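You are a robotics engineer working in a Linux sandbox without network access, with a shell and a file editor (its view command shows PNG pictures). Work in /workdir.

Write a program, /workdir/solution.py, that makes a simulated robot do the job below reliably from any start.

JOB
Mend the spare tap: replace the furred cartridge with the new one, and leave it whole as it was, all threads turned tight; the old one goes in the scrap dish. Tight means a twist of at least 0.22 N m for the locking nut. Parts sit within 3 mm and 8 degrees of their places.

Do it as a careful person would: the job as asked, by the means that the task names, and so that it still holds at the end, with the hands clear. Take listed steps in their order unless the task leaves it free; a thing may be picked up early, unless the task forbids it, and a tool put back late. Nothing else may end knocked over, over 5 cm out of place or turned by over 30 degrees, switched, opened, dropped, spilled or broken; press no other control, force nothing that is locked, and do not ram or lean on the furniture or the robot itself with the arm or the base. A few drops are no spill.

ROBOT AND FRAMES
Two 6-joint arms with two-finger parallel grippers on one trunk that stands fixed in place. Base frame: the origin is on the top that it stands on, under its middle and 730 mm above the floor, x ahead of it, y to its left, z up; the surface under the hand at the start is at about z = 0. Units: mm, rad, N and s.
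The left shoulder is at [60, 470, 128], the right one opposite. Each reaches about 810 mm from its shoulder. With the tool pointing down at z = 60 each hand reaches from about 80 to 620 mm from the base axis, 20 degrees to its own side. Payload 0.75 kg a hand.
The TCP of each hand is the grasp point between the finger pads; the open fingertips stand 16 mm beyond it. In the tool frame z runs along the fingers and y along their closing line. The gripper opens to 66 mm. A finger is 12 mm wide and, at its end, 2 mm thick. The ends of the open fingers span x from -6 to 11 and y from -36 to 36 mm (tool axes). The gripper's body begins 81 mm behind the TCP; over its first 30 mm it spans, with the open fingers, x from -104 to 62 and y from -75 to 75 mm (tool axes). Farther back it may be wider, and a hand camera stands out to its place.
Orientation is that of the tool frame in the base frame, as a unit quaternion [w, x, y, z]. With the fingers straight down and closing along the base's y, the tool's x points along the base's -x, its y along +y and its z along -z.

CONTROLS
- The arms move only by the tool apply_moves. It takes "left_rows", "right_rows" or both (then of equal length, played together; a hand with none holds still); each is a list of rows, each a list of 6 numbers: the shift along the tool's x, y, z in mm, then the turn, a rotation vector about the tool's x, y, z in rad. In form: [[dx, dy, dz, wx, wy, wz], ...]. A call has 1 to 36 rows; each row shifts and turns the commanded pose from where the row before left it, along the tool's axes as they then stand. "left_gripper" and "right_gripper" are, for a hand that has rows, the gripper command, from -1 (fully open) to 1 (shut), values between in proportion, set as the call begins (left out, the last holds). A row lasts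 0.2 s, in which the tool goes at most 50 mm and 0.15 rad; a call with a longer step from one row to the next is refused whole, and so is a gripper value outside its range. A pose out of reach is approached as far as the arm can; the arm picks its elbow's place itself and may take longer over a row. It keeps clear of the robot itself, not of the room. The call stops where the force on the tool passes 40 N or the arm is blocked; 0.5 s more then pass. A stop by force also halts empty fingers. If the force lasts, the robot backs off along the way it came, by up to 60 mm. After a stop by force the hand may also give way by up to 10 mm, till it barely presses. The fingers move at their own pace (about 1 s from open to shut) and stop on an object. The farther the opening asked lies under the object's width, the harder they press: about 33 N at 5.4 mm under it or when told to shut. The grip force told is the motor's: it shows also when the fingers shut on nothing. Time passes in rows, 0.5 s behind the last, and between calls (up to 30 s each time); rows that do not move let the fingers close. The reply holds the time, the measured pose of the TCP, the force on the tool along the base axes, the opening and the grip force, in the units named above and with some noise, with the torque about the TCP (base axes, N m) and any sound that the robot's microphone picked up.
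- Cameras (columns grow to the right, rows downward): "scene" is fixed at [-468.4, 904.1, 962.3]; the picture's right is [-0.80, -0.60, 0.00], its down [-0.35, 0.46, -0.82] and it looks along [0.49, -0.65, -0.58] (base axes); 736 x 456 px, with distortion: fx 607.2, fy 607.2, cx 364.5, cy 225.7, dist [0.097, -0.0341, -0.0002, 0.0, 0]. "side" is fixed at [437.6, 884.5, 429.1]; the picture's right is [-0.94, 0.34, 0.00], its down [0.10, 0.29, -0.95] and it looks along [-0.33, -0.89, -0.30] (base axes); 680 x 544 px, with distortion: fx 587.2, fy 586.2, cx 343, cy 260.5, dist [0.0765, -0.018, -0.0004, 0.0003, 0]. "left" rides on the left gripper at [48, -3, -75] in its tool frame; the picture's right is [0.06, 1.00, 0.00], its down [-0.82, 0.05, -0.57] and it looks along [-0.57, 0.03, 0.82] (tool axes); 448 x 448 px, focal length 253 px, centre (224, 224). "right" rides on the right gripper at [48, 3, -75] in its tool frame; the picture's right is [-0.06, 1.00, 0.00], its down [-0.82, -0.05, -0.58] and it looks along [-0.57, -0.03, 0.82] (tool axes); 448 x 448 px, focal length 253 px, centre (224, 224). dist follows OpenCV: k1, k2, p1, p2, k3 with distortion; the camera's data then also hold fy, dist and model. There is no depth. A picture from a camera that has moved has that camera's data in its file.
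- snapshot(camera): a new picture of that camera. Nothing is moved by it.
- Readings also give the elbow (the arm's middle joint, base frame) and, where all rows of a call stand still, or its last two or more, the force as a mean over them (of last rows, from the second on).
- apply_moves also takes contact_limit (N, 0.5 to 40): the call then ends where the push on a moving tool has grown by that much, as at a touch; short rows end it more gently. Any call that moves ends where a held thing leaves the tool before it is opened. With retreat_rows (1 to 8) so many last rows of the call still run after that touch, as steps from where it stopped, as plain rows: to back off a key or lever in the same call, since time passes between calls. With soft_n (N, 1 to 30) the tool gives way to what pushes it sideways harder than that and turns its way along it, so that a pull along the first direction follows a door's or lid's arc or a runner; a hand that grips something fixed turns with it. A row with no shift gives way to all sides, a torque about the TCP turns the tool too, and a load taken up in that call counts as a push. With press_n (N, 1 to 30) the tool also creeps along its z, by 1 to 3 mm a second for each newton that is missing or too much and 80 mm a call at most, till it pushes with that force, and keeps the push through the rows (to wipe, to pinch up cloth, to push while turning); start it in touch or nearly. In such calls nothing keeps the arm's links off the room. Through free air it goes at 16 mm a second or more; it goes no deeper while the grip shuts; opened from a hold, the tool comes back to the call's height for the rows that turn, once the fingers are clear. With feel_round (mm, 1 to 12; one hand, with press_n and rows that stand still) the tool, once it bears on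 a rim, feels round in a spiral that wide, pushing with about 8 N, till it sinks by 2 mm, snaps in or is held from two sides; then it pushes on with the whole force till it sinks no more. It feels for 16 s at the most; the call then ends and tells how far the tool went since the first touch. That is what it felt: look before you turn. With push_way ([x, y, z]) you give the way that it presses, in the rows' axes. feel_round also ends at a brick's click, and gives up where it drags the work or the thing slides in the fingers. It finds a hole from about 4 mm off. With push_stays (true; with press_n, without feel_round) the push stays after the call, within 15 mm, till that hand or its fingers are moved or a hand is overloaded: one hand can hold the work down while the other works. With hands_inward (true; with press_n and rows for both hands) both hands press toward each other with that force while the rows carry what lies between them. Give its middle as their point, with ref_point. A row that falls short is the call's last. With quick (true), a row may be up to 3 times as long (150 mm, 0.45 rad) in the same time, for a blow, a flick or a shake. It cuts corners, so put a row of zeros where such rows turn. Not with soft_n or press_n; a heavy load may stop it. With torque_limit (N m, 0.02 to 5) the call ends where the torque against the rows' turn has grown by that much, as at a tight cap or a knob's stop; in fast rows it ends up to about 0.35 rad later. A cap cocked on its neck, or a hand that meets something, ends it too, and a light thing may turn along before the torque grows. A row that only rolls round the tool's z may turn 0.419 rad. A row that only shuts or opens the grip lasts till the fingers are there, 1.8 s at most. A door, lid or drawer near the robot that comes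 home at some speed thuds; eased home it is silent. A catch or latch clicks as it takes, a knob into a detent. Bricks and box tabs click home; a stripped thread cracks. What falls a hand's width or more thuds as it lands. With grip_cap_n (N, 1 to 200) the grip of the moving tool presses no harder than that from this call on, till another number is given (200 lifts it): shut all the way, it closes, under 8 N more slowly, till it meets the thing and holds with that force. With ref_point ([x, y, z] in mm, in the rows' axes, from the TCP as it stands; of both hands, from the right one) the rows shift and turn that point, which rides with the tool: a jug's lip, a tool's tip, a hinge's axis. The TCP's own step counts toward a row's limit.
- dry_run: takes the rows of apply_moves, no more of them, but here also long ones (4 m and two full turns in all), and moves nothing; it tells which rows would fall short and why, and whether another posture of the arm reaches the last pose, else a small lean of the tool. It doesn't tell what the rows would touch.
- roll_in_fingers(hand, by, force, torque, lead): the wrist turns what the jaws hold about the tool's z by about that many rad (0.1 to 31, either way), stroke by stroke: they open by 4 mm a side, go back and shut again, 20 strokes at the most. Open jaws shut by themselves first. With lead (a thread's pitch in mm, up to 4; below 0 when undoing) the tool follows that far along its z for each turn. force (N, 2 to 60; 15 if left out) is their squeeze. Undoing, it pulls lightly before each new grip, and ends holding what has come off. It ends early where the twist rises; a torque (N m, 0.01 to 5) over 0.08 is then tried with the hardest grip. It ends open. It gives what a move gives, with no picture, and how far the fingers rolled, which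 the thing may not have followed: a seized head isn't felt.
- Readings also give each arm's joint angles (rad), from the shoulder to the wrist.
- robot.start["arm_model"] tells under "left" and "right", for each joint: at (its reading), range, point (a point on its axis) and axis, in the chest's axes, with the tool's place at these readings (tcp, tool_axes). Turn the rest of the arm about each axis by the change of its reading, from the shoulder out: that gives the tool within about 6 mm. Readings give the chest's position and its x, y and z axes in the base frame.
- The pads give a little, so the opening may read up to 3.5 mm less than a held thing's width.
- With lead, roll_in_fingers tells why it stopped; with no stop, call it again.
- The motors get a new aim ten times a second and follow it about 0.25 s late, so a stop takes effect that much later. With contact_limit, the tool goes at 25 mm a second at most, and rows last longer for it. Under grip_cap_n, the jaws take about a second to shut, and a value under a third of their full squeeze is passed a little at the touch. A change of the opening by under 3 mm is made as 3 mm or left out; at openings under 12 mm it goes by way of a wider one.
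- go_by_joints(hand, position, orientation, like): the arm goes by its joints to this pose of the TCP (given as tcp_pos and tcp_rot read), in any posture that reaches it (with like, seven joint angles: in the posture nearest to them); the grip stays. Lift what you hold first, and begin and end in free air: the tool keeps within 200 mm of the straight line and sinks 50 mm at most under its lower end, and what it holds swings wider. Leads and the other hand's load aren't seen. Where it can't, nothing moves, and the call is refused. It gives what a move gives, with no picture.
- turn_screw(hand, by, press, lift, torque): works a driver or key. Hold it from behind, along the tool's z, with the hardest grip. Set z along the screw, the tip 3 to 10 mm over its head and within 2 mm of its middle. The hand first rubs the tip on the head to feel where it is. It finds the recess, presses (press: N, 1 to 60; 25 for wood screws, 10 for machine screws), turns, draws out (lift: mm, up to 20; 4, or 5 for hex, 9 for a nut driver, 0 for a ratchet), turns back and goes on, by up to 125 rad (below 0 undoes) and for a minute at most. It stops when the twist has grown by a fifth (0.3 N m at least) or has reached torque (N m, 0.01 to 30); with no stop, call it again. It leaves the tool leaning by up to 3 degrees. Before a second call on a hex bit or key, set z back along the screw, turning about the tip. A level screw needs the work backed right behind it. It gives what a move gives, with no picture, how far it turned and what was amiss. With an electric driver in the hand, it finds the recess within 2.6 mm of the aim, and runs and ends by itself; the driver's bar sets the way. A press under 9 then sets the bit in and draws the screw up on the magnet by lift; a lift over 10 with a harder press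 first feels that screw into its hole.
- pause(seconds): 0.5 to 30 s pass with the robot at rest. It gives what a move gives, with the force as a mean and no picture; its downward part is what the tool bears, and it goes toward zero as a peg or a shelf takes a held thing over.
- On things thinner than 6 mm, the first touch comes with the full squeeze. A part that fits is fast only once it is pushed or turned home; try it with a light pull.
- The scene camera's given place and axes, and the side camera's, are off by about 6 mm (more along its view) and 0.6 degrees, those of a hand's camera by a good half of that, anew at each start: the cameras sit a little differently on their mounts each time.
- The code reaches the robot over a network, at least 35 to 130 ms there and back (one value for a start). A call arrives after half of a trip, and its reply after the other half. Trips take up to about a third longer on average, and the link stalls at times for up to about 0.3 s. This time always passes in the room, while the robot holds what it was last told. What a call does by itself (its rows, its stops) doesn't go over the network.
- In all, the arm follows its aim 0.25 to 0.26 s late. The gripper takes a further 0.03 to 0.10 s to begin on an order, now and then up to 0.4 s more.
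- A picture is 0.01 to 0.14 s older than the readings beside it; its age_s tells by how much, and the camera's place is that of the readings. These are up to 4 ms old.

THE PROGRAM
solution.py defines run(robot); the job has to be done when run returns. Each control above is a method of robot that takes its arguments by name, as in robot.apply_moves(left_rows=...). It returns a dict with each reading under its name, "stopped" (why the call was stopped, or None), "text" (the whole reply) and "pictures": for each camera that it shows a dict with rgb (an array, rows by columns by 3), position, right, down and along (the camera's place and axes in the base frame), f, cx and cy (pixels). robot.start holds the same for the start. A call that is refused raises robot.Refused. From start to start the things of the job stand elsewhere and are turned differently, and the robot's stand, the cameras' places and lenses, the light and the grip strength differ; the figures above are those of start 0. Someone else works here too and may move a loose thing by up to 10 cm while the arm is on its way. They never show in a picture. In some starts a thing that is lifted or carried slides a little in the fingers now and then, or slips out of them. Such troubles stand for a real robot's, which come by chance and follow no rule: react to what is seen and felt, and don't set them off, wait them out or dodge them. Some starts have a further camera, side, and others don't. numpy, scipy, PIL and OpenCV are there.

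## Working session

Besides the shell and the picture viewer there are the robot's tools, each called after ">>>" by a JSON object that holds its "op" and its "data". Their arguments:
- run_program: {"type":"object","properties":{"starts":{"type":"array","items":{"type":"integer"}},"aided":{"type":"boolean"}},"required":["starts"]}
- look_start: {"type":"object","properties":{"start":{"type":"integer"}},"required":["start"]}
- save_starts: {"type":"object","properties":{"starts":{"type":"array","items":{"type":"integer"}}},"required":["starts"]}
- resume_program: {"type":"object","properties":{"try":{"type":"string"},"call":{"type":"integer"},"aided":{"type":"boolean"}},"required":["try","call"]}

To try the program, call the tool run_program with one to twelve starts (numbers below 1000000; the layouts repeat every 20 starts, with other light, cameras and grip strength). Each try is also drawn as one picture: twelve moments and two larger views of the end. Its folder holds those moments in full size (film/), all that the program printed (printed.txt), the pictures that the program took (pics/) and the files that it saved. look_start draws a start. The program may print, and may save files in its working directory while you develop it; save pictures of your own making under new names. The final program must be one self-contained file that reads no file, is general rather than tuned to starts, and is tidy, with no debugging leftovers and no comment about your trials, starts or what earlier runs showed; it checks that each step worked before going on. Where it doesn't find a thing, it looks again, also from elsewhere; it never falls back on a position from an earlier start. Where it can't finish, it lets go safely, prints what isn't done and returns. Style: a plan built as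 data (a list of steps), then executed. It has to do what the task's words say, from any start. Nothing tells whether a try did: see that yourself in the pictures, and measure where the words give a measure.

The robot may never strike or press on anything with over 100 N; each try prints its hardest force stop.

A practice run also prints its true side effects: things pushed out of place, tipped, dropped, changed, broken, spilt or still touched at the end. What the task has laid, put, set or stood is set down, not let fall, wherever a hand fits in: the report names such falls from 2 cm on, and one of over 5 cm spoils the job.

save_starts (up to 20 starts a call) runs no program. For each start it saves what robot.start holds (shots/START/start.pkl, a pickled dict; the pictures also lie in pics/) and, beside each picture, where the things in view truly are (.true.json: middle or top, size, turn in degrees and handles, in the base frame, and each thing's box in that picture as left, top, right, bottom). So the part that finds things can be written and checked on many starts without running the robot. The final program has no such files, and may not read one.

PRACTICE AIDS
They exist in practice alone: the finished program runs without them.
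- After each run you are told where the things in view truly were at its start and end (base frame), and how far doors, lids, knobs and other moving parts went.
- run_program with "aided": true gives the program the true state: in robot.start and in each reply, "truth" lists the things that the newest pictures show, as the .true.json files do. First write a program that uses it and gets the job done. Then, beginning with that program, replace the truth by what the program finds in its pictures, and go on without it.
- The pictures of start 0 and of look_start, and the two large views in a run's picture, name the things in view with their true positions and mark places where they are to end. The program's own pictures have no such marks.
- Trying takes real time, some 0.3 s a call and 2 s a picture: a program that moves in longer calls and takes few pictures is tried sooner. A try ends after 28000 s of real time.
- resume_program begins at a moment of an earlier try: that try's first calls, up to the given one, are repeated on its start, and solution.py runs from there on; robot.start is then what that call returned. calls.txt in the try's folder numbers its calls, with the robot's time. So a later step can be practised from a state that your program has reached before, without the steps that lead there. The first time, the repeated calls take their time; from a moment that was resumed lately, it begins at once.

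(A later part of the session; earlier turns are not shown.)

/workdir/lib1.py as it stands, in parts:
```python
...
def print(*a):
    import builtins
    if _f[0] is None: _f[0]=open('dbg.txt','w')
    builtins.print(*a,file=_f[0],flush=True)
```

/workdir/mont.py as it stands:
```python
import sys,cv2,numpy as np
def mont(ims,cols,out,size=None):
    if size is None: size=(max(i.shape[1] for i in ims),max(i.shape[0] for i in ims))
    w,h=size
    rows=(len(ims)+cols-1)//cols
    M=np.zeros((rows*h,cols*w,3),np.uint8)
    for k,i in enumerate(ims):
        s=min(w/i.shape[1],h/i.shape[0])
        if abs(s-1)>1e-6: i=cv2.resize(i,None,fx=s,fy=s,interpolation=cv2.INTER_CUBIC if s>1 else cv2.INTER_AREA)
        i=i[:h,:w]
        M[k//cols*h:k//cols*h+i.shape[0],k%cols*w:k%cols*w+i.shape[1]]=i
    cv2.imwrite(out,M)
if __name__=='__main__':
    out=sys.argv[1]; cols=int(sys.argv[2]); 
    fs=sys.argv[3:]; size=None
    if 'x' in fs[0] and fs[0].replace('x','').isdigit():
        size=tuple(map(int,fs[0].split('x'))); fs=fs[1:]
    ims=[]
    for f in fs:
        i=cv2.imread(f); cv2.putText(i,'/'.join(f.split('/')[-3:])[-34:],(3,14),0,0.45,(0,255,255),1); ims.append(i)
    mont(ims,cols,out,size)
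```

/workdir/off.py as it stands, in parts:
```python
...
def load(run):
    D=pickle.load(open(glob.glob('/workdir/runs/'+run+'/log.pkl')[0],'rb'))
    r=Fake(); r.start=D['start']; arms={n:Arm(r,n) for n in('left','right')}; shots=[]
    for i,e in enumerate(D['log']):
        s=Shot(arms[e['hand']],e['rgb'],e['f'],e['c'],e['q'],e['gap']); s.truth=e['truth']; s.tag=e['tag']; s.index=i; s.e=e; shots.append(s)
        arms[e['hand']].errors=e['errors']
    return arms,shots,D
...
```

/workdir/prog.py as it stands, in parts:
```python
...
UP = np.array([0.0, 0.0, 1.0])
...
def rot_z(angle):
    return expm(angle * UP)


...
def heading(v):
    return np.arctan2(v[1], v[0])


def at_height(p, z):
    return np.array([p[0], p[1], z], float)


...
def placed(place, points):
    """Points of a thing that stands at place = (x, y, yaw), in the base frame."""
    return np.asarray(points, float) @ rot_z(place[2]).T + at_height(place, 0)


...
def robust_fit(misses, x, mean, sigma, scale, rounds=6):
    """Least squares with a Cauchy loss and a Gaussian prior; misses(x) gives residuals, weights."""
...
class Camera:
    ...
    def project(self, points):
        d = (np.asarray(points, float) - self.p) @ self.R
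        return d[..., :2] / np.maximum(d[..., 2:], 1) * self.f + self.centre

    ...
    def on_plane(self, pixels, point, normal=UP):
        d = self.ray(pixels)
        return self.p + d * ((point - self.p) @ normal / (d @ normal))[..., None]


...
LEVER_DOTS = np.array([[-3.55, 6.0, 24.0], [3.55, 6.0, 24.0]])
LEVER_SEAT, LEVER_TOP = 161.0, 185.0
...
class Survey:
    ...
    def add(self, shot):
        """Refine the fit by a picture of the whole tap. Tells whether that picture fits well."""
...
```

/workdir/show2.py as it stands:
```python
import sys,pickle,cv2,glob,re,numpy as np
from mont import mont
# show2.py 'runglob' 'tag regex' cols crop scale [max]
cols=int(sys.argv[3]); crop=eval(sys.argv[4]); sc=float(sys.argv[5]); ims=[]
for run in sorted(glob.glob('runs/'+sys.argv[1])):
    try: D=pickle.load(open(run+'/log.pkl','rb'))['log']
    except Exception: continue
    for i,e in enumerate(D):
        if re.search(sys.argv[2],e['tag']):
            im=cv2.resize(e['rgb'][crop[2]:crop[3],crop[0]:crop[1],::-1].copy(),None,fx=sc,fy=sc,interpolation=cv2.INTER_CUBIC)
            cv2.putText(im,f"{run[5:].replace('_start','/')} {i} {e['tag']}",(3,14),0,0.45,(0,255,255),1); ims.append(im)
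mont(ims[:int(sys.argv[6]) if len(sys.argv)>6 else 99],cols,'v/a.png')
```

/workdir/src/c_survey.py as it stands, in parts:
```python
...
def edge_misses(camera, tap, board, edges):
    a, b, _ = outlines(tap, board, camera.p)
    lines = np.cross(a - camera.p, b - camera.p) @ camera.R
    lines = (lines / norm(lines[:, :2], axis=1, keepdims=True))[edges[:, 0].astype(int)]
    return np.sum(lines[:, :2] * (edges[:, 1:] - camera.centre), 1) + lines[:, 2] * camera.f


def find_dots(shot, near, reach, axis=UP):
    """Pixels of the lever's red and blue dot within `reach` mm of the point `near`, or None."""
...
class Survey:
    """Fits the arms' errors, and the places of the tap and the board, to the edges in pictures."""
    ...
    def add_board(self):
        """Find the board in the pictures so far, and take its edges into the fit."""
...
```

>>> {"op": "run_program", "data": {"starts": [145,146,147,148,149,150,151,152,153,154,155,156], "aided": true}}

```text
start 145: the program ran to its end; ended at 624 s after 312 calls; force stops 0; side effects: none; picture: runs/042_start145/film.png
truly, at the start (base frame, mm): new cartridge middle [236.0, -99.0, 46.0], turned 166.0 degrees; dome cover middle [195.0, 45.0, 140.0], turned -90.0 degrees; tap lever middle [195.0, 79.0, 173.0], turned -90.0 degrees; scrap dish top [195.0, -175.0, 19.0], turned -90.0 degrees; tap body middle [195.0, 71.0, 73.0], turned -90.0 degrees; scrap dish middle [195.0, -175.0, 26.0], turned -90.0 degrees; tap board middle [245.0, 55.0, 8.0], turned -90.0 degrees; spare tap leaflet middle [519.0, 245.0, 133.0], turned -91.0 degrees
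truly, at the end (base frame, mm): new cartridge middle [194.0, 45.0, 142.0], turned -89.0 degrees; dome cover middle [195.0, 45.0, 140.0], turned -90.0 degrees; tap lever middle [195.0, 79.0, 173.0], turned -90.0 degrees; furred cartridge middle [199.0, -178.0, 50.0], turned -61.0 degrees; scrap dish top [195.0, -175.0, 19.0], turned -90.0 degrees; spare tap leaflet middle [519.0, 245.0, 133.0], turned -91.0 degrees; scrap dish middle [195.0, -175.0, 26.0], turned -90.0 degrees; tap body middle [195.0, 71.0, 73.0], turned -90.0 degrees; tap board middle [245.0, 55.0, 8.0], turned -90.0 degrees
The tap is mended.

start 146: the program ran to its end; ended at 629 s after 312 calls; force stops 0; side effects: none; picture: runs/042_start146/film.png
truly, at the start (base frame, mm): new cartridge middle [206.0, -95.0, 46.0], turned 179.0 degrees; dome cover middle [145.0, 45.0, 140.0], turned -90.0 degrees; tap lever middle [145.0, 79.0, 173.0], turned -90.0 degrees; scrap dish top [145.0, -175.0, 19.0], turned -90.0 degrees; tap body middle [145.0, 71.0, 73.0], turned -90.0 degrees; tap board middle [195.0, 55.0, 8.0], turned -90.0 degrees; scrap dish middle [145.0, -175.0, 26.0], turned -90.0 degrees; spare tap leaflet middle [451.0, 267.0, 133.0], turned -90.0 degrees
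truly, at the end (base frame, mm): new cartridge middle [143.0, 45.0, 142.0], turned -89.0 degrees; dome cover middle [145.0, 45.0, 140.0], turned -91.0 degrees; tap lever middle [145.0, 79.0, 173.0], turned -90.0 degrees; furred cartridge middle [146.0, -172.0, 50.0], turned -120.0 degrees; scrap dish top [145.0, -175.0, 19.0], turned -90.0 degrees; spare tap leaflet middle [451.0, 267.0, 133.0], turned -90.0 degrees; scrap dish middle [145.0, -175.0, 26.0], turned -90.0 degrees
The tap is mended.

start 147: the program ran to its end; ended at 620 s after 301 calls; force stops 0; side effects: none; picture: runs/042_start147/film.png
truly, at the start (base frame, mm): new cartridge middle [139.0, -74.0, 46.0], turned 160.0 degrees; dome cover middle [195.0, 45.0, 140.0], turned -90.0 degrees; tap lever middle [195.0, 79.0, 173.0], turned -90.0 degrees; scrap dish top [195.0, -175.0, 19.0], turned -90.0 degrees; tap body middle [195.0, 71.0, 73.0], turned -90.0 degrees; tap board middle [245.0, 55.0, 8.0], turned -90.0 degrees; scrap dish middle [195.0, -175.0, 26.0], turned -90.0 degrees; spare tap leaflet middle [524.0, 317.0, 133.0], turned -88.0 degrees
truly, at the end (base frame, mm): new cartridge middle [194.0, 45.0, 142.0], turned -91.0 degrees; dome cover middle [195.0, 45.0, 140.0], turned -90.0 degrees; tap lever middle [195.0, 78.0, 173.0], turned -90.0 degrees; furred cartridge middle [195.0, -174.0, 50.0], turned -119.0 degrees; scrap dish top [195.0, -175.0, 19.0], turned -90.0 degrees; spare tap leaflet middle [524.0, 317.0, 133.0], turned -88.0 degrees; scrap dish middle [195.0, -175.0, 26.0], turned -90.0 degrees; tap body middle [195.0, 71.0, 73.0], turned -90.0 degrees
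The tap is mended.

start 148: the program ran to its end; ended at 801 s after 386 calls; force stops 0; side effects: none; picture: runs/042_start148/film.png
truly, at the start (base frame, mm): new cartridge middle [178.0, -86.0, 46.0], turned 124.0 degrees; dome cover middle [145.0, 45.0, 140.0], turned -90.0 degrees; tap lever middle [145.0, 79.0, 173.0], turned -90.0 degrees; scrap dish top [145.0, -175.0, 19.0], turned -90.0 degrees; tap body middle [145.0, 71.0, 73.0], turned -90.0 degrees; tap board middle [195.0, 55.0, 8.0], turned -90.0 degrees; spare tap leaflet middle [478.0, 219.0, 133.0], turned -90.0 degrees; scrap dish middle [145.0, -175.0, 26.0], turned -90.0 degrees
truly, at the end (base frame, mm): new cartridge middle [144.0, 45.0, 142.0], turned -93.0 degrees; dome cover middle [145.0, 45.0, 140.0], turned -89.0 degrees; tap lever middle [145.0, 79.0, 173.0], turned -90.0 degrees; furred cartridge middle [147.0, -176.0, 50.0], turned -121.0 degrees; scrap dish top [145.0, -175.0, 19.0], turned -90.0 degrees; spare tap leaflet middle [478.0, 219.0, 133.0], turned -90.0 degrees; scrap dish middle [145.0, -175.0, 26.0], turned -90.0 degrees
Trying to find the tap and calibrate the arms: the tap is not clear in the pictures.
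The tap is mended.

start 149: the program ran to its end; ended at 724 s after 349 calls; force stops 0; side effects: none; picture: runs/042_start149/film.png
truly, at the start (base frame, mm): new cartridge middle [149.0, -172.0, 46.0], turned 40.0 degrees; dome cover middle [195.0, 45.0, 140.0], turned -90.0 degrees; tap lever middle [195.0, 79.0, 173.0], turned -90.0 degrees; scrap dish top [257.0, -115.0, 19.0], turned 177.0 degrees; tap body middle [195.0, 71.0, 73.0], turned -90.0 degrees; scrap dish middle [257.0, -115.0, 26.0], turned 177.0 degrees; tap board middle [245.0, 55.0, 8.0], turned -90.0 degrees; spare tap leaflet middle [509.0, 230.0, 133.0], turned -87.0 degrees
truly, at the end (base frame, mm): new cartridge middle [194.0, 46.0, 142.0], turned -89.0 degrees; dome cover middle [195.0, 45.0, 140.0], turned -90.0 degrees; tap lever middle [195.0, 79.0, 173.0], turned -90.0 degrees; furred cartridge middle [258.0, -116.0, 50.0], turned -90.0 degrees; scrap dish top [257.0, -115.0, 19.0], turned 177.0 degrees; spare tap leaflet middle [509.0, 230.0, 133.0], turned -87.0 degrees; scrap dish middle [257.0, -115.0, 26.0], turned 177.0 degrees; tap body middle [195.0, 71.0, 73.0], turned -90.0 degrees; tap board middle [245.0, 55.0, 8.0], turned -90.0 degrees
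Trying to screw the locking nut on tight: the nut is not where it was.
The tap is mended.

start 150: the program ran to its end; ended at 697 s after 301 calls; force stops 0; side effects: none; picture: runs/042_start150/film.png
truly, at the start (base frame, mm): new cartridge middle [290.0, -80.0, 46.0], turned 173.0 degrees; dome cover middle [195.0, -55.0, 140.0], turned -90.0 degrees; tap lever middle [195.0, -21.0, 173.0], turned -90.0 degrees; scrap dish top [160.0, -279.0, 19.0], turned -64.0 degrees; scrap dish middle [160.0, -279.0, 26.0], turned -64.0 degrees; tap body middle [195.0, -29.0, 73.0], turned -90.0 degrees; tap board middle [245.0, -45.0, 8.0], turned -90.0 degrees
truly, at the end (base frame, mm): new cartridge middle [194.0, -55.0, 142.0], turned -90.0 degrees; locking nut middle [195.0, -55.0, 137.0], turned -1.0 degrees; dome cover middle [195.0, -55.0, 140.0], turned -90.0 degrees; tap lever middle [195.0, -22.0, 173.0], turned -91.0 degrees; furred cartridge middle [164.0, -280.0, 50.0], turned 87.0 degrees; scrap dish top [160.0, -279.0, 19.0], turned -64.0 degrees; scrap dish middle [160.0, -279.0, 26.0], turned -64.0 degrees; spare tap leaflet middle [513.0, 141.0, 133.0], turned -86.0 degrees; tap body middle [195.0, -29.0, 73.0], turned -90.0 degrees
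The tap is mended.

start 151: the program ran to its end; ended at 614 s after 315 calls; force stops 0; side effects: none; picture: runs/042_start151/film.png
truly, at the start (base frame, mm): new cartridge middle [237.0, -22.0, 46.0], turned -95.0 degrees; dome cover middle [145.0, 45.0, 140.0], turned -90.0 degrees; tap lever middle [145.0, 79.0, 173.0], turned -90.0 degrees; scrap dish top [138.0, -146.0, 19.0], turned -84.0 degrees; tap body middle [145.0, 71.0, 73.0], turned -90.0 degrees; spare tap leaflet middle [437.0, 267.0, 133.0], turned -89.0 degrees; scrap dish middle [138.0, -146.0, 26.0], turned -84.0 degrees; tap board middle [195.0, 55.0, 8.0], turned -90.0 degrees
truly, at the end (base frame, mm): new cartridge middle [143.0, 46.0, 142.0], turned -90.0 degrees; dome cover middle [145.0, 45.0, 140.0], turned -90.0 degrees; tap lever middle [145.0, 79.0, 173.0], turned -90.0 degrees; furred cartridge middle [141.0, -151.0, 50.0], turned -90.0 degrees; scrap dish top [138.0, -146.0, 19.0], turned -84.0 degrees; spare tap leaflet middle [437.0, 267.0, 133.0], turned -89.0 degrees; scrap dish middle [138.0, -146.0, 26.0], turned -84.0 degrees
The tap is mended.

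start 152: the program ran to its end; ended at 619 s after 304 calls; force stops 0; side effects: none; picture: runs/042_start152/film.png
truly, at the start (base frame, mm): new cartridge middle [147.0, -86.0, 46.0], turned -174.0 degrees; dome cover middle [195.0, 45.0, 140.0], turned -90.0 degrees; tap lever middle [195.0, 79.0, 173.0], turned -90.0 degrees; scrap dish top [195.0, -175.0, 19.0], turned -90.0 degrees; tap body middle [195.0, 71.0, 73.0], turned -90.0 degrees; scrap dish middle [195.0, -175.0, 26.0], turned -90.0 degrees; tap board middle [245.0, 55.0, 8.0], turned -90.0 degrees; spare tap leaflet middle [495.0, 334.0, 133.0], turned -93.0 degrees
truly, at the end (base frame, mm): new cartridge middle [193.0, 46.0, 142.0], turned -90.0 degrees; dome cover middle [195.0, 45.0, 140.0], turned -90.0 degrees; tap lever middle [195.0, 79.0, 173.0], turned -91.0 degrees; furred cartridge middle [196.0, -173.0, 50.0], turned -60.0 degrees; scrap dish top [195.0, -175.0, 19.0], turned -90.0 degrees; spare tap leaflet middle [495.0, 334.0, 133.0], turned -93.0 degrees; scrap dish middle [195.0, -175.0, 26.0], turned -90.0 degrees; tap body middle [195.0, 71.0, 73.0], turned -90.0 degrees
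The tap is mended.

start 153: the program ran to its end; ended at 606 s after 305 calls; force stops 0; side effects: none; picture: runs/042_start153/film.png
truly, at the start (base frame, mm): new cartridge middle [180.0, -89.0, 46.0], turned -110.0 degrees; dome cover middle [145.0, 45.0, 140.0], turned -90.0 degrees; tap lever middle [145.0, 79.0, 173.0], turned -90.0 degrees; scrap dish top [145.0, -175.0, 19.0], turned -90.0 degrees; tap body middle [145.0, 71.0, 73.0], turned -90.0 degrees; scrap dish middle [145.0, -175.0, 26.0], turned -90.0 degrees; spare tap leaflet middle [461.0, 219.0, 133.0], turned -95.0 degrees; tap board middle [195.0, 55.0, 8.0], turned -90.0 degrees
truly, at the end (base frame, mm): new cartridge middle [144.0, 46.0, 142.0], turned -90.0 degrees; dome cover middle [145.0, 45.0, 140.0], turned -90.0 degrees; tap lever middle [145.0, 79.0, 173.0], turned -90.0 degrees; furred cartridge middle [144.0, -176.0, 50.0], turned -60.0 degrees; scrap dish top [145.0, -175.0, 19.0], turned -90.0 degrees; spare tap leaflet middle [461.0, 219.0, 133.0], turned -95.0 degrees; scrap dish middle [145.0, -175.0, 26.0], turned -90.0 degrees; tap body middle [145.0, 71.0, 73.0], turned -90.0 degrees
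The tap is mended.

start 154: the program ran to its end; ended at 630 s after 325 calls; force stops 0; side effects: none; picture: runs/042_start154/film.png
truly, at the start (base frame, mm): new cartridge middle [148.0, -91.0, 46.0], turned -5.0 degrees; dome cover middle [145.0, 45.0, 140.0], turned -90.0 degrees; tap lever middle [145.0, 79.0, 173.0], turned -90.0 degrees; scrap dish top [145.0, -175.0, 19.0], turned -90.0 degrees; tap body middle [145.0, 71.0, 73.0], turned -90.0 degrees; tap board middle [195.0, 55.0, 8.0], turned -90.0 degrees; scrap dish middle [145.0, -175.0, 26.0], turned -90.0 degrees; spare tap leaflet middle [449.0, 353.0, 133.0], turned -93.0 degrees
truly, at the end (base frame, mm): new cartridge middle [144.0, 45.0, 142.0], turned -89.0 degrees; dome cover middle [145.0, 45.0, 140.0], turned -90.0 degrees; tap lever middle [145.0, 79.0, 173.0], turned -90.0 degrees; furred cartridge middle [146.0, -174.0, 50.0], turned -120.0 degrees; scrap dish top [145.0, -175.0, 19.0], turned -90.0 degrees; spare tap leaflet middle [449.0, 353.0, 133.0], turned -93.0 degrees; scrap dish middle [145.0, -175.0, 26.0], turned -90.0 degrees; tap body middle [145.0, 71.0, 73.0], turned -90.0 degrees
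The tap is mended.

start 155: the program ran to its end; ended at 572 s after 288 calls; force stops 0; side effects: none; picture: runs/042_start155/film.png
truly, at the start (base frame, mm): new cartridge middle [315.0, -86.0, 46.0], turned -66.0 degrees; dome cover middle [245.0, 45.0, 140.0], turned -90.0 degrees; tap lever middle [245.0, 79.0, 173.0], turned -90.0 degrees; scrap dish top [245.0, -175.0, 19.0], turned -90.0 degrees; tap body middle [245.0, 71.0, 73.0], turned -90.0 degrees; scrap dish middle [245.0, -175.0, 26.0], turned -90.0 degrees; tap board middle [295.0, 55.0, 8.0], turned -90.0 degrees; spare tap leaflet middle [572.0, 299.0, 133.0], turned -91.0 degrees
truly, at the end (base frame, mm): new cartridge middle [244.0, 45.0, 142.0], turned -90.0 degrees; dome cover middle [245.0, 45.0, 140.0], turned -90.0 degrees; tap lever middle [245.0, 79.0, 173.0], turned -90.0 degrees; furred cartridge middle [247.0, -178.0, 50.0], turned -91.0 degrees; scrap dish top [245.0, -175.0, 19.0], turned -90.0 degrees; spare tap leaflet middle [572.0, 299.0, 133.0], turned -91.0 degrees; scrap dish middle [245.0, -175.0, 26.0], turned -90.0 degrees; tap body middle [245.0, 71.0, 73.0], turned -90.0 degrees; tap board middle [295.0, 55.0, 8.0], turned -90.0 degrees
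The tap is mended.

start 156: the program ran to its end; ended at 612 s after 306 calls; force stops 0; side effects: none; picture: runs/042_start156/film.png
truly, at the start (base frame, mm): new cartridge middle [166.0, -85.0, 46.0], turned 41.0 degrees; dome cover middle [145.0, 45.0, 140.0], turned -90.0 degrees; tap lever middle [145.0, 79.0, 173.0], turned -90.0 degrees; scrap dish top [145.0, -175.0, 19.0], turned -90.0 degrees; tap body middle [145.0, 71.0, 73.0], turned -90.0 degrees; tap board middle [195.0, 55.0, 8.0], turned -90.0 degrees; scrap dish middle [145.0, -175.0, 26.0], turned -90.0 degrees; spare tap leaflet middle [441.0, 295.0, 133.0], turned -92.0 degrees
truly, at the end (base frame, mm): new cartridge middle [144.0, 46.0, 142.0], turned -91.0 degrees; dome cover middle [145.0, 45.0, 140.0], turned -89.0 degrees; tap lever middle [145.0, 79.0, 173.0], turned -89.0 degrees; furred cartridge middle [146.0, -173.0, 50.0], turned -60.0 degrees; scrap dish top [145.0, -175.0, 19.0], turned -90.0 degrees; spare tap leaflet middle [441.0, 295.0, 133.0], turned -92.0 degrees; scrap dish middle [145.0, -175.0, 26.0], turned -90.0 degrees
The tap is mended.
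```

```bash
cd /workdir && grep -E "^(survey|dots|rectangle|board|TROUBLE)" runs/042_start148/dbg.txt | head -40 | sed 's/ dq / /; s/ tap / T/' | awk '{print substr($0,1,150)}' | head -36; python3 show2.py '042_start148' 'overview|survey' 6 '(0,448,0,448)' 0.65 18
```

```text
dots [144.5  60.2 185. ] -0.2823693196797733
dots [146.3  39.5 185. ] 0.6255252963131522
survey 156 156 med 0.10 [ 0.  -0.1 -0.   0.1] [-0.   0.2  0.2  3.2  1.6  0. ] [-0.  -0.   0.1] [-0.1  0.1 -0. ] [ 0. -0. -0.] T[130.2  40.7  -1.1] [-1
survey 143 143 med 0.09 [-0.  -0.1  0.1 -0. ] [-0.   0.2  0.2  3.5  1.8 -0.9] [ 1.5 -3.4  0.4] [ 0.1 -0.2  0.1] [ 0.  -0.   0.1] T[127.7  37.3  -2.2] 
survey 118 118 med 0.11 [-0.  -0.1  0.1  0. ] [-0.   0.1 -0.1  3.5  2.2 -1. ] [ 1.4 -3.5  2.3] [ 0.1 -0.2  0.1] [ 0.  -0.  -0.4] T[127.4  38.8  -2.4] 
survey 132 132 med 0.13 [ 0. -0. -0. -0.] [-0.  -0.2  0.3  3.6  2.2 -0.3] [ 0.8 -3.4  4.4] [ 0.1 -0.3  0. ] [ 0.  -0.   1.1] T[127.2  40.2  -1.8] [-10
survey 138 138 med 0.15 [0.1 0.  0.1 0.2] [ 0.  -0.3  0.4  3.7  2.2  0.2] [-0.2 -3.5  4.8] [ 0.2 -0.2  0. ] [ 0.  -0.   1.4] T[126.8  40.6  -1.3] [-10
survey 82 82 med 0.08 [-0.1 -0.1  0.  -0.2] [-0.  -0.3  0.5  3.7  2.2  0.1] [ 1.1 -3.5  4.5] [ 0.2 -0.4  0. ] [-0.  -0.   1.1] T[126.3  40.8  -1.4] [-
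survey 116 116 med 0.18 [ 0.  -0.4  0.  -0.4] [ 0.  -0.3  0.5  3.7  2.3  0.1] [ 1.1 -3.4  4.4] [ 0.2 -0.4  0. ] [-0.  -0.   1.1] T[126.3  41.   -1.4] 
survey 121 121 med 0.15 [-1.3  1.7 -1.3  1.7] [-0.  -0.3  0.5  3.8  2.3  0.1] [ 1.1 -3.4  3.9] [ 0.2 -0.4  0. ] [ 0.  -0.   0.4] T[126.2  41.   -1.4] 
rectangle (np.float32(0.9952383), array([177.,  51.,  -0.]))
board [176.3  49.5  -1.3] [126.1  40.7  -1.3]
survey 370 146 med 0.12 [0.1 0.  0.  0. ] [1.  0.1 0.3 2.3 1.1 2.4] [1.9 2.6 2.3] [-0.   0.   0.1] [-2.9 -2.1 -0.8] T[126.1  40.7  -1.3] [176.3  49.5 
survey 160 125 med 0.14 [0.  2.  0.  2.1] [ 0.8 -0.3  0.6  2.   0.9  2.1] [1.1 3.7 2.7] [-0.3  0.4  0. ] [-3.8 -1.6 -1. ] T[126.1  40.7  -1.3] [176.3 
survey 162 70 med 0.17 [ 0.3 16.5 -0.1 17.1] [0.1 0.3 0.2 2.4 0.8 1.6] [ 2.   2.6 -1.6] [0.1 0.1 0. ] [-8.2 -4.8 -1.9] T[126.1  40.7  -1.3] [176.3  49
survey 193 145 med 0.28 [-4.1  7.2 -4.2  7.3] [ 0.5 -0.3  1.4  1.9  0.2  1.7] [ 1.   3.  -1.2] [-0.3  0.3  0. ] [-7.2 -3.1 -1.3] T[126.1  40.7  -1.3] 
survey 190 119 med 0.16 [-4.8 -5.4 -4.6 -4.9] [-1.8 -0.2  0.3  2.5  1.7 -0.3] [-1.   2.6  5.3] [ 0.4 -0.3 -0. ] [-19.9  -0.6   0.6] T[126.1  40.7  -1.
survey 199 100 med 0.27 [-4.9 20.5 -5.6 20.4] [ 0.8 -0.3  0.6  1.7  0.8  1.9] [0.6 2.5 2.2] [-0.5  0.5  0. ] [-6.4 -2.  -1.3] T[126.1  40.7  -1.3] [17
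survey 256 150 med 0.15 [-3.6 -0.2 -3.4 -0.1] [-0.5  0.5  0.5  1.5  0.7  0.4] [ 0.3  1.3 -3.6] [-0.6 -0.2  0. ] [-16.   -6.8  -1.5] T[126.1  40.7  -1.
TROUBLE the Tis not clear in the pictures [('measure', 1271)] 42
dots [144.6  60.7 185. ] -0.3381547241420797
dots [146.1  39.2 185. ] 0.4994501610614519
survey 153 153 med 0.10 [ 0. -0. -0.  0.] [-0.   0.2  0.2  3.2  1.6  0. ] [-0.  -0.   0.1] [-0.1  0.1 -0. ] [ 0. -0. -0.] T[130.2  40.4  -1.1] [-10000
survey 143 143 med 0.10 [-0.1 -0.   0.1 -0. ] [-0.   0.2  0.2  3.5  1.8 -0.8] [ 1.2 -3.2  0.3] [ 0.1 -0.2  0.1] [ 0.  -0.   0.1] T[127.9  37.1  -2.1] 
survey 117 117 med 0.09 [-0.1 -0.2  0.  -0.1] [-0.   0.1 -0.2  3.5  2.3 -0.5] [ 1.4 -3.4  2.5] [ 0.1 -0.3  0.1] [ 0.  -0.  -0.7] T[127.5  39.   -1.9] 
survey 133 133 med 0.14 [-0.  -0.1 -0.1 -0.1] [ 0.  -0.2  0.2  3.7  2.4  0.3] [ 1.  -3.6  3.4] [ 0.2 -0.3  0. ] [ 0.  -0.  -0.4] T[126.9  40.5  -1.2] 
survey 139 139 med 0.19 [0.3 0.  0.2 0.1] [ 0.  -0.3  0.2  3.7  2.4  0.4] [ 0.3 -3.6  4. ] [ 0.2 -0.2  0. ] [-0.   0.   0.1] T[126.7  40.4  -1.1] [-10
survey 91 91 med 0.08 [-0.  -0.1 -0.  -0.1] [ 0.  -0.2  0.2  3.7  2.4  0.3] [ 1.1 -3.5  3.7] [ 0.2 -0.4  0. ] [-0.  -0.  -0.2] T[126.6  40.6  -1.2] [-
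survey 113 113 med 0.09 [ 0.4 -0.3  0.3 -0.3] [-0.  -0.2  0.2  3.7  2.4  0.3] [ 1.1 -3.5  3.7] [ 0.2 -0.4  0. ] [ 0.  -0.  -0.1] T[126.7  40.6  -1.2] 
survey 120 120 med 0.12 [-1.2  1.7 -1.1  1.6] [-0.  -0.2  0.2  3.7  2.4  0.3] [ 1.  -3.5  3.1] [ 0.2 -0.3  0. ] [ 0. -0. -1.] T[126.5  40.6  -1.2] [-1
rectangle (np.float32(0.9726273), array([177.,  51.,  -0.]))
board [176.3  49.   -1.1] [126.1  40.1  -1.1]
survey 368 149 med 0.10 [0.1 0.  0.  0.1] [1.  0.1 0.3 2.3 1.1 2.2] [2.2 2.4 2.5] [-0.   0.   0.1] [-2.8 -2.4 -0.8] T[126.1  40.1  -1.1] [176.3  49.  
survey 158 123 med 0.13 [0.  2.3 0.  2.5] [ 0.9 -0.3  0.5  2.   1.   1.9] [0.8 3.3 2.9] [-0.2  0.3  0. ] [-3.5 -2.5 -1. ] T[126.1  40.1  -1.1] [176.3 
survey 161 71 med 0.16 [ 0.3 15.6 -0.1 16.2] [0.2 0.3 0.3 2.3 0.9 1.4] [ 1.6  2.4 -1.3] [0.1 0.1 0. ] [-8.1 -5.2 -2. ] T[126.1  40.1  -1.1] [176.3  49
survey 208 149 med 0.31 [-0.1  4.1 -0.1  4. ] [ 0.5 -0.4  1.5  1.4  0.3  1.2] [ 1.   0.3 -1.4] [-0.6  0.2  0. ] [-10.3  -2.8  -1.7] T[126.1  40.1  -1.
```

View /workdir/v/a.png

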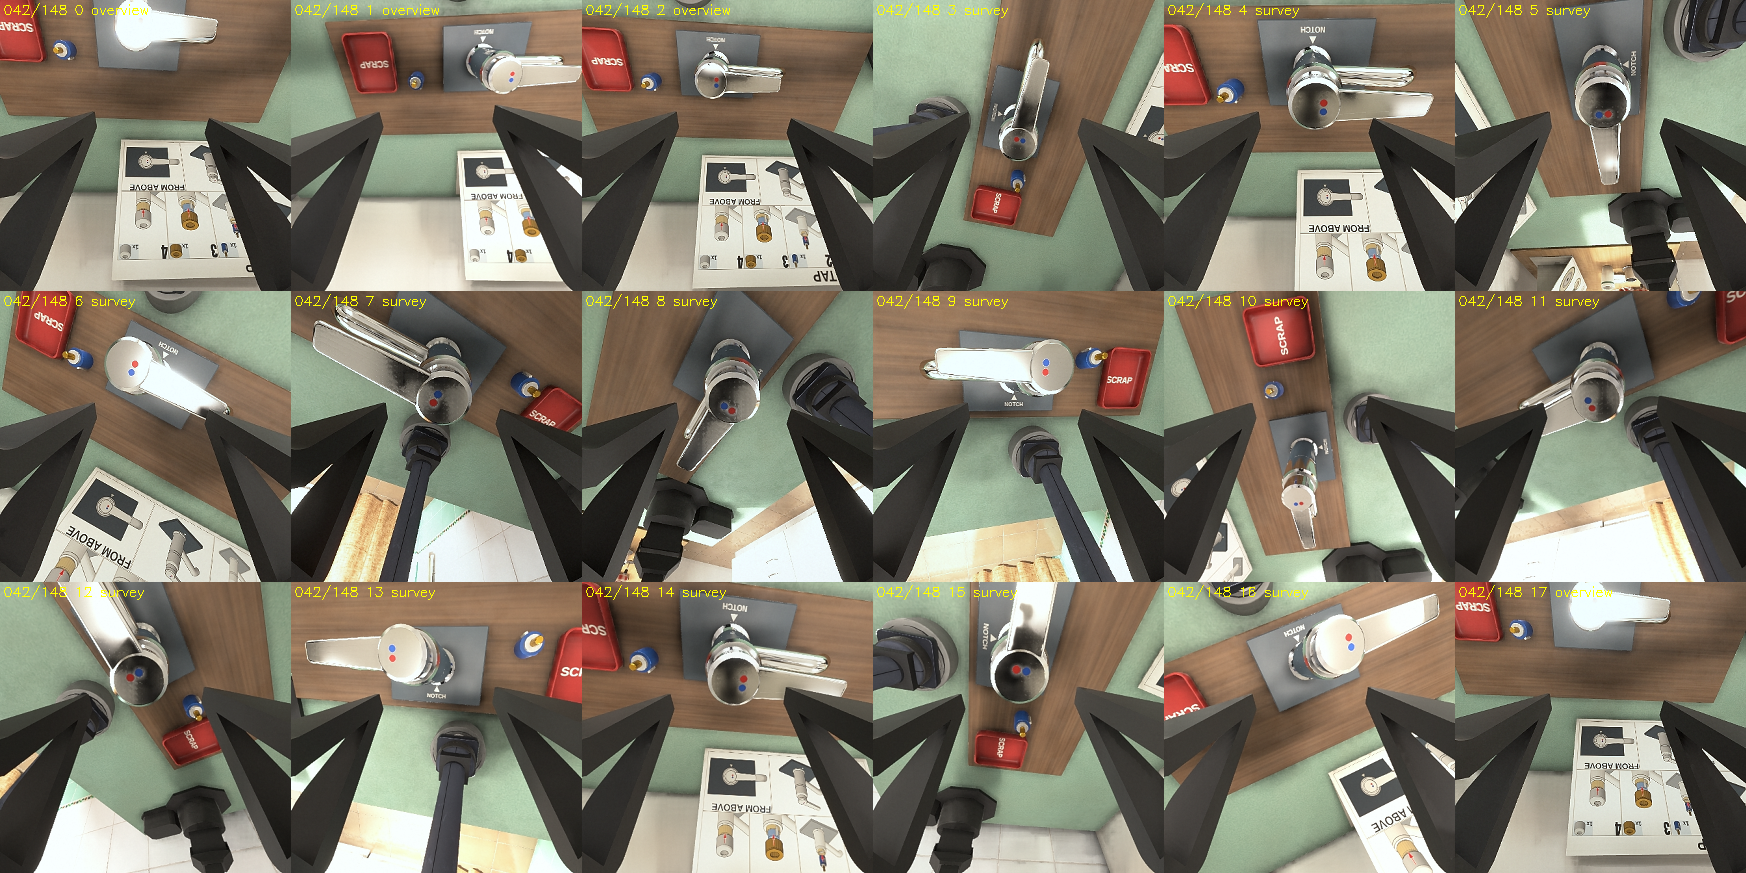

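```bash
cd /workdir && cat > an47.py <<'E'
from off import *
import re,sys
np.set_printoptions(precision=1)
mode=sys.argv[1]
def fit_joint(self, arm, scale):
    arms=list(dict.fromkeys([view["shot"].arm for view in self.views]+[arm]))
    def misses(x):
        found, weights = [np.zeros(0)], [np.zeros(0)]
        for view in self.views:
            camera = view["shot"].camera(x[6:].reshape(-1,15)[arms.index(view["shot"].arm)])
            found.append(edge_misses(camera, x[:3], x[3:6], view["edges"]))
            weights.append(np.full(len(view["edges"]), 0.1))
            if view["dots"] is not None:
                dots = camera.project(placed(x[:3], LEVER_DOTS + LEVER_SEAT * UP))
                found.append((dots - view["dots"]).ravel())
                weights.append(np.full(4, 0.5))
        return np.concatenate(found), np.concatenate(weights)
    places = np.r_[self.tap, self.board]
    sigma = np.r_[np.tile(self.FREE, 2), np.tile(self.ERROR_SIGMA,len(arms))]
    x = robust_fit(misses, np.concatenate([places]+[a.errors for a in arms]), np.r_[places,np.zeros(15*len(arms))], sigma, scale)
    self.tap, self.board = x[:3], x[3:6]
    for a,e in zip(arms,x[6:].reshape(-1,15)): a.errors=e
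if mode!='old':
    Survey.fit=fit_joint
    Survey.ERROR_SIGMA=np.array(eval(sys.argv[2]))
seen=set()
for run in sorted(glob.glob('runs/04[12]_start*'))[::-1]:
    st=int(run.split('start')[1])
    if st%20 in seen: continue
    seen.add(st%20)
    arms,shots,D=load(run[5:]); t0=time.process_time()
    for a in arms.values(): a.errors=np.zeros(15)
    k=[s.tag for s in shots].index('survey'); s0=shots[k-1]
    point=at_height(D['tap'],LEVER_TOP); red,blue=s0.camera().on_plane(find_dots(s0,point,250),point)
    S=Survey(np.r_[(red - rot_z(heading(blue - red)) @ LEVER_DOTS[0])[:2], heading(blue - red)]); S.add(s0)
    good=[S.add(s) for s in shots[k:k+7]]; S.add_board(); good+=[S.add(s) for s in shots[k+7:k+14]]
    true=np.array([s.truth for s in shots if 'dome cover' in s.truth][0]['dome cover']['centre'][:2])
    dres=[np.abs(v['shot'].camera().project(placed(S.tap,LEVER_DOTS+LEVER_SEAT*UP))-v['dots']).max() for v in S.views if v['dots'] is not None]
    print(st,'good',sum(good),'tap err',np.r_[S.tap[:2]-true,np.degrees(S.tap[2])],'dots max %.1f mean %.1f'%(max(dres),np.mean(dres)),'q0',np.degrees([a.errors[0] for a in arms.values()]),'base',arms['left'].errors[12:],arms['right'].errors[12:],'%.0fs'%(time.process_time()-t0),flush=True)
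E
(OMP_NUM_THREADS=1 python3 an47.py old > /tmp/o1.txt 2>&1 &) ; OMP_NUM_THREADS=1 python3 an47.py joint "[0.03, 0.01, 0.01, 0.05, 0.03, 0.03] + [3.0] * 3 + [0.006] * 3 + [3.0, 3.0, 2.0]" > /tmp/o2.txt 2>&1; cat /tmp/o1.txt; echo; cat /tmp/o2.txt
```

```text
156 good 13 tap err [-5.9 -2.2 -0.7] dots max 1.7 mean 0.8 q0 [ 0.  -1.2] base [-0.  -0.   0.3] [-11.1  -1.9   1.6] 4s
155 good 14 tap err [-1.9  4.3  0.7] dots max 1.6 mean 0.7 q0 [0.  0.6] base [-0.   0.  -1.1] [7.9 1.4 1.5] 4s
154 good 14 tap err [-7.5 -1.4 -0.3] dots max 1.3 mean 0.5 q0 [0.  0.9] base [ 0. -0. -0.] [-11.2   1.8  -0.6] 4s
153 good 14 tap err [-0.7 -0.8 -0. ] dots max 1.7 mean 0.8 q0 [-0.  -1.8] base [ 0.  -0.   0.2] [-9.7 -6.1 -2.3] 4s
152 good 14 tap err [-8.9 -1.4 -0.2] dots max 2.1 mean 0.8 q0 [0.  0.4] base [-0.  -0.  -1.3] [-10.5  -0.5   0.7] 4s
151 good 14 tap err [-7.4 -2.1 -0.5] dots max 1.9 mean 0.9 q0 [ 0.  -0.2] base [-0.   0.   0.6] [-7.  -1.8  1.4] 4s
150 good 14 tap err [-2.1  3.8  0.4] dots max 3.6 mean 0.8 q0 [0. 0.] base [-10.    1.8  -0.6] [-0.  -0.   2.7] 5s
149 good 14 tap err [12.4  2.5  0.4] dots max 2.4 mean 1.0 q0 [0.  1.2] base [-0.  -0.   0.8] [17.2  3.5  1.8] 5s
148 good 10 tap err [-18.9  -4.3  -1.3] dots max 6.0 mean 1.8 q0 [ 0.  -0.5] base [0.  0.  0.9] [-16.   -6.8  -1.5] 5s
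147 good 14 tap err [-2.9 -5.  -1. ] dots max 1.2 mean 0.6 q0 [ 0.  -0.2] base [ 0.  -0.  -0.3] [-3.5 -1.7  1.1] 5s
146 good 14 tap err [-11.7  -4.9  -1. ] dots max 2.1 mean 1.1 q0 [ 0.  -1.4] base [-0.  -0.  -0.7] [-14.3  -5.   -0.9] 5s
145 good 14 tap err [1.4 3.  0.6] dots max 1.7 mean 0.8 q0 [0.  0.3] base [-0.   0.  -0.8] [ 7.  -0.7  1.8] 5s
144 good 14 tap err [2.9 1.6 0.4] dots max 1.8 mean 0.8 q0 [-0.  -0.6] base [ 0.   0.  -0.5] [-2.9 -2.  -0.7] 4s
143 good 14 tap err [-5.  -2.9 -0.6] dots max 1.8 mean 1.0 q0 [ 0.  -1.1] base [ 0.  -0.   1.1] [-18.8   0.5   0.9] 5s
142 good 14 tap err [-7.  -2.7 -1. ] dots max 2.1 mean 0.9 q0 [-0.  -1.1] base [ 0.  -0.  -0.4] [-17.3  -2.5   0.6] 5s
141 good 14 tap err [ 1.9 -3.3 -0.5] dots max 2.7 mean 1.2 q0 [ 0.  -0.1] base [-0.   0.  -1.6] [-6.2  0.   0.3] 5s
140 good 14 tap err [-6.2 -5.  -1. ] dots max 1.6 mean 0.7 q0 [ 0.  -0.5] base [-0.  -0.  -0.3] [-16.8  -2.7   0.3] 5s
139 good 14 tap err [ 3.8 -3.4 -0.7] dots max 2.8 mean 0.8 q0 [ 0.2 -0. ] base [ 9.1 -0.   2.1] [ 0.  -0.   1.2] 4s
138 good 14 tap err [ 0.8 -0.1 -0.1] dots max 3.4 mean 0.8 q0 [0.  0.8] base [-0.   0.   1.6] [-1.2  2.3  1.5] 4s
137 good 14 tap err [8.3 0.7 0.1] dots max 1.9 mean 1.0 q0 [0. 0.] base [ 0.  -0.  -0.2] [13.4  1.1  1.7] 4s

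156 good 14 tap err [-0.5 -0.3 -0. ] dots max 1.8 mean 0.8 q0 [-0.7 -0.5] base [0.  0.8 0.3] [-0.  -0.8  1.5] 9s
155 good 14 tap err [-5.5  1.9  0.2] dots max 1.8 mean 0.7 q0 [0.5 0.2] base [-0.1 -0.9 -1.1] [0.1 0.9 0.3] 8s
154 good 14 tap err [-2.2 -1.3  0.4] dots max 1.3 mean 0.5 q0 [-0.7  1.5] base [ 0.4 -0.9 -0. ] [-0.4  0.9 -0.5] 8s
153 good 14 tap err [4.6 3.1 0.7] dots max 2.2 mean 1.1 q0 [-0.7 -1.2] base [-0.1  2.8  0. ] [ 0.1 -2.8 -2.8] 10s
152 good 14 tap err [-4.1  0.3  0.4] dots max 1.9 mean 0.7 q0 [-0.6  0.9] base [ 0.3  0.2 -1.4] [-0.3 -0.2  0.4] 10s
151 good 14 tap err [-4.  -0.5  0. ] dots max 1.6 mean 0.7 q0 [-0.5  0.2] base [0.1 0.8 0.6] [-0.1 -0.8  1.3] 11s
150 good 14 tap err [ 2.5  1.3 -0.2] dots max 3.5 mean 0.9 q0 [ 0.6 -0.6] base [-0.2  0.9 -0.4] [ 0.2 -1.   2.6] 10s
149 good 14 tap err [ 4.2 -1.8 -0.7] dots max 1.9 mean 0.8 q0 [1.1 0.2] base [-0.2 -1.7  0.7] [0.2 1.7 0.9] 10s
148 good 14 tap err [-5.1  0.1  0.4] dots max 2.0 mean 1.1 q0 [-1.8 -0.2] base [0.3 2.  1.1] [-0.3 -2.   1.7] 10s
147 good 14 tap err [-1.2 -3.8 -0.8] dots max 1.5 mean 0.6 q0 [-0.2  0. ] base [ 0.   0.9 -0. ] [-0.  -0.9  0.5] 8s
146 good 14 tap err [-4.5 -1.1 -0. ] dots max 2.9 mean 1.6 q0 [-0.9 -0.5] base [ 0.1  2.5 -0.8] [-0.1 -2.5 -1.4] 9s
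145 good 14 tap err [-1.9  2.4  0.2] dots max 1.5 mean 0.7 q0 [ 0.4 -0.1] base [-0.1  0.4 -0.7] [ 0.1 -0.4  1.4] 8s
144 good 14 tap err [4.4 3.  0.6] dots max 1.7 mean 0.8 q0 [-0.2 -0.4] base [-0.   1.  -0.7] [ 0.  -1.  -0.8] 9s
143 good 14 tap err [4.3 0.8 0.6] dots max 1.9 mean 0.9 q0 [-1.2  0. ] base [ 0.2 -0.2  1.2] [-0.2  0.2  1.8] 8s
142 good 14 tap err [ 1.5 -0.   0.1] dots max 2.0 mean 1.1 q0 [-1.1 -0.1] base [ 0.2  1.1 -0.3] [-0.2 -1.1  0.4] 8s
141 good 14 tap err [ 5.  -1.6 -0.2] dots max 3.7 mean 1.2 q0 [-0.4  0.3] base [ 0.1  0.2 -1.4] [-0.1 -0.2  1.6] 9s
140 good 14 tap err [ 1.8 -2.2  0. ] dots max 1.8 mean 0.8 q0 [-1.   0.5] base [ 0.3  1.3 -0.4] [-0.3 -1.3  0.2] 12s
139 good 14 tap err [-0.3 -2.1 -0.1] dots max 2.9 mean 0.7 q0 [-0.3  0.6] base [ 0.2 -0.   1.6] [-0.2 -0.   1.1] 11s
138 good 14 tap err [ 1.4 -1.1 -0. ] dots max 3.3 mean 0.8 q0 [-0.   0.8] base [ 0.2 -1.2  1.4] [-0.2  1.2  1.5] 12s
137 good 14 tap err [ 2.  -0.9 -0.7] dots max 1.6 mean 0.8 q0 [ 0.8 -0.7] base [-0.3 -0.5 -0.4] [0.3 0.5 1.7] 12s
```

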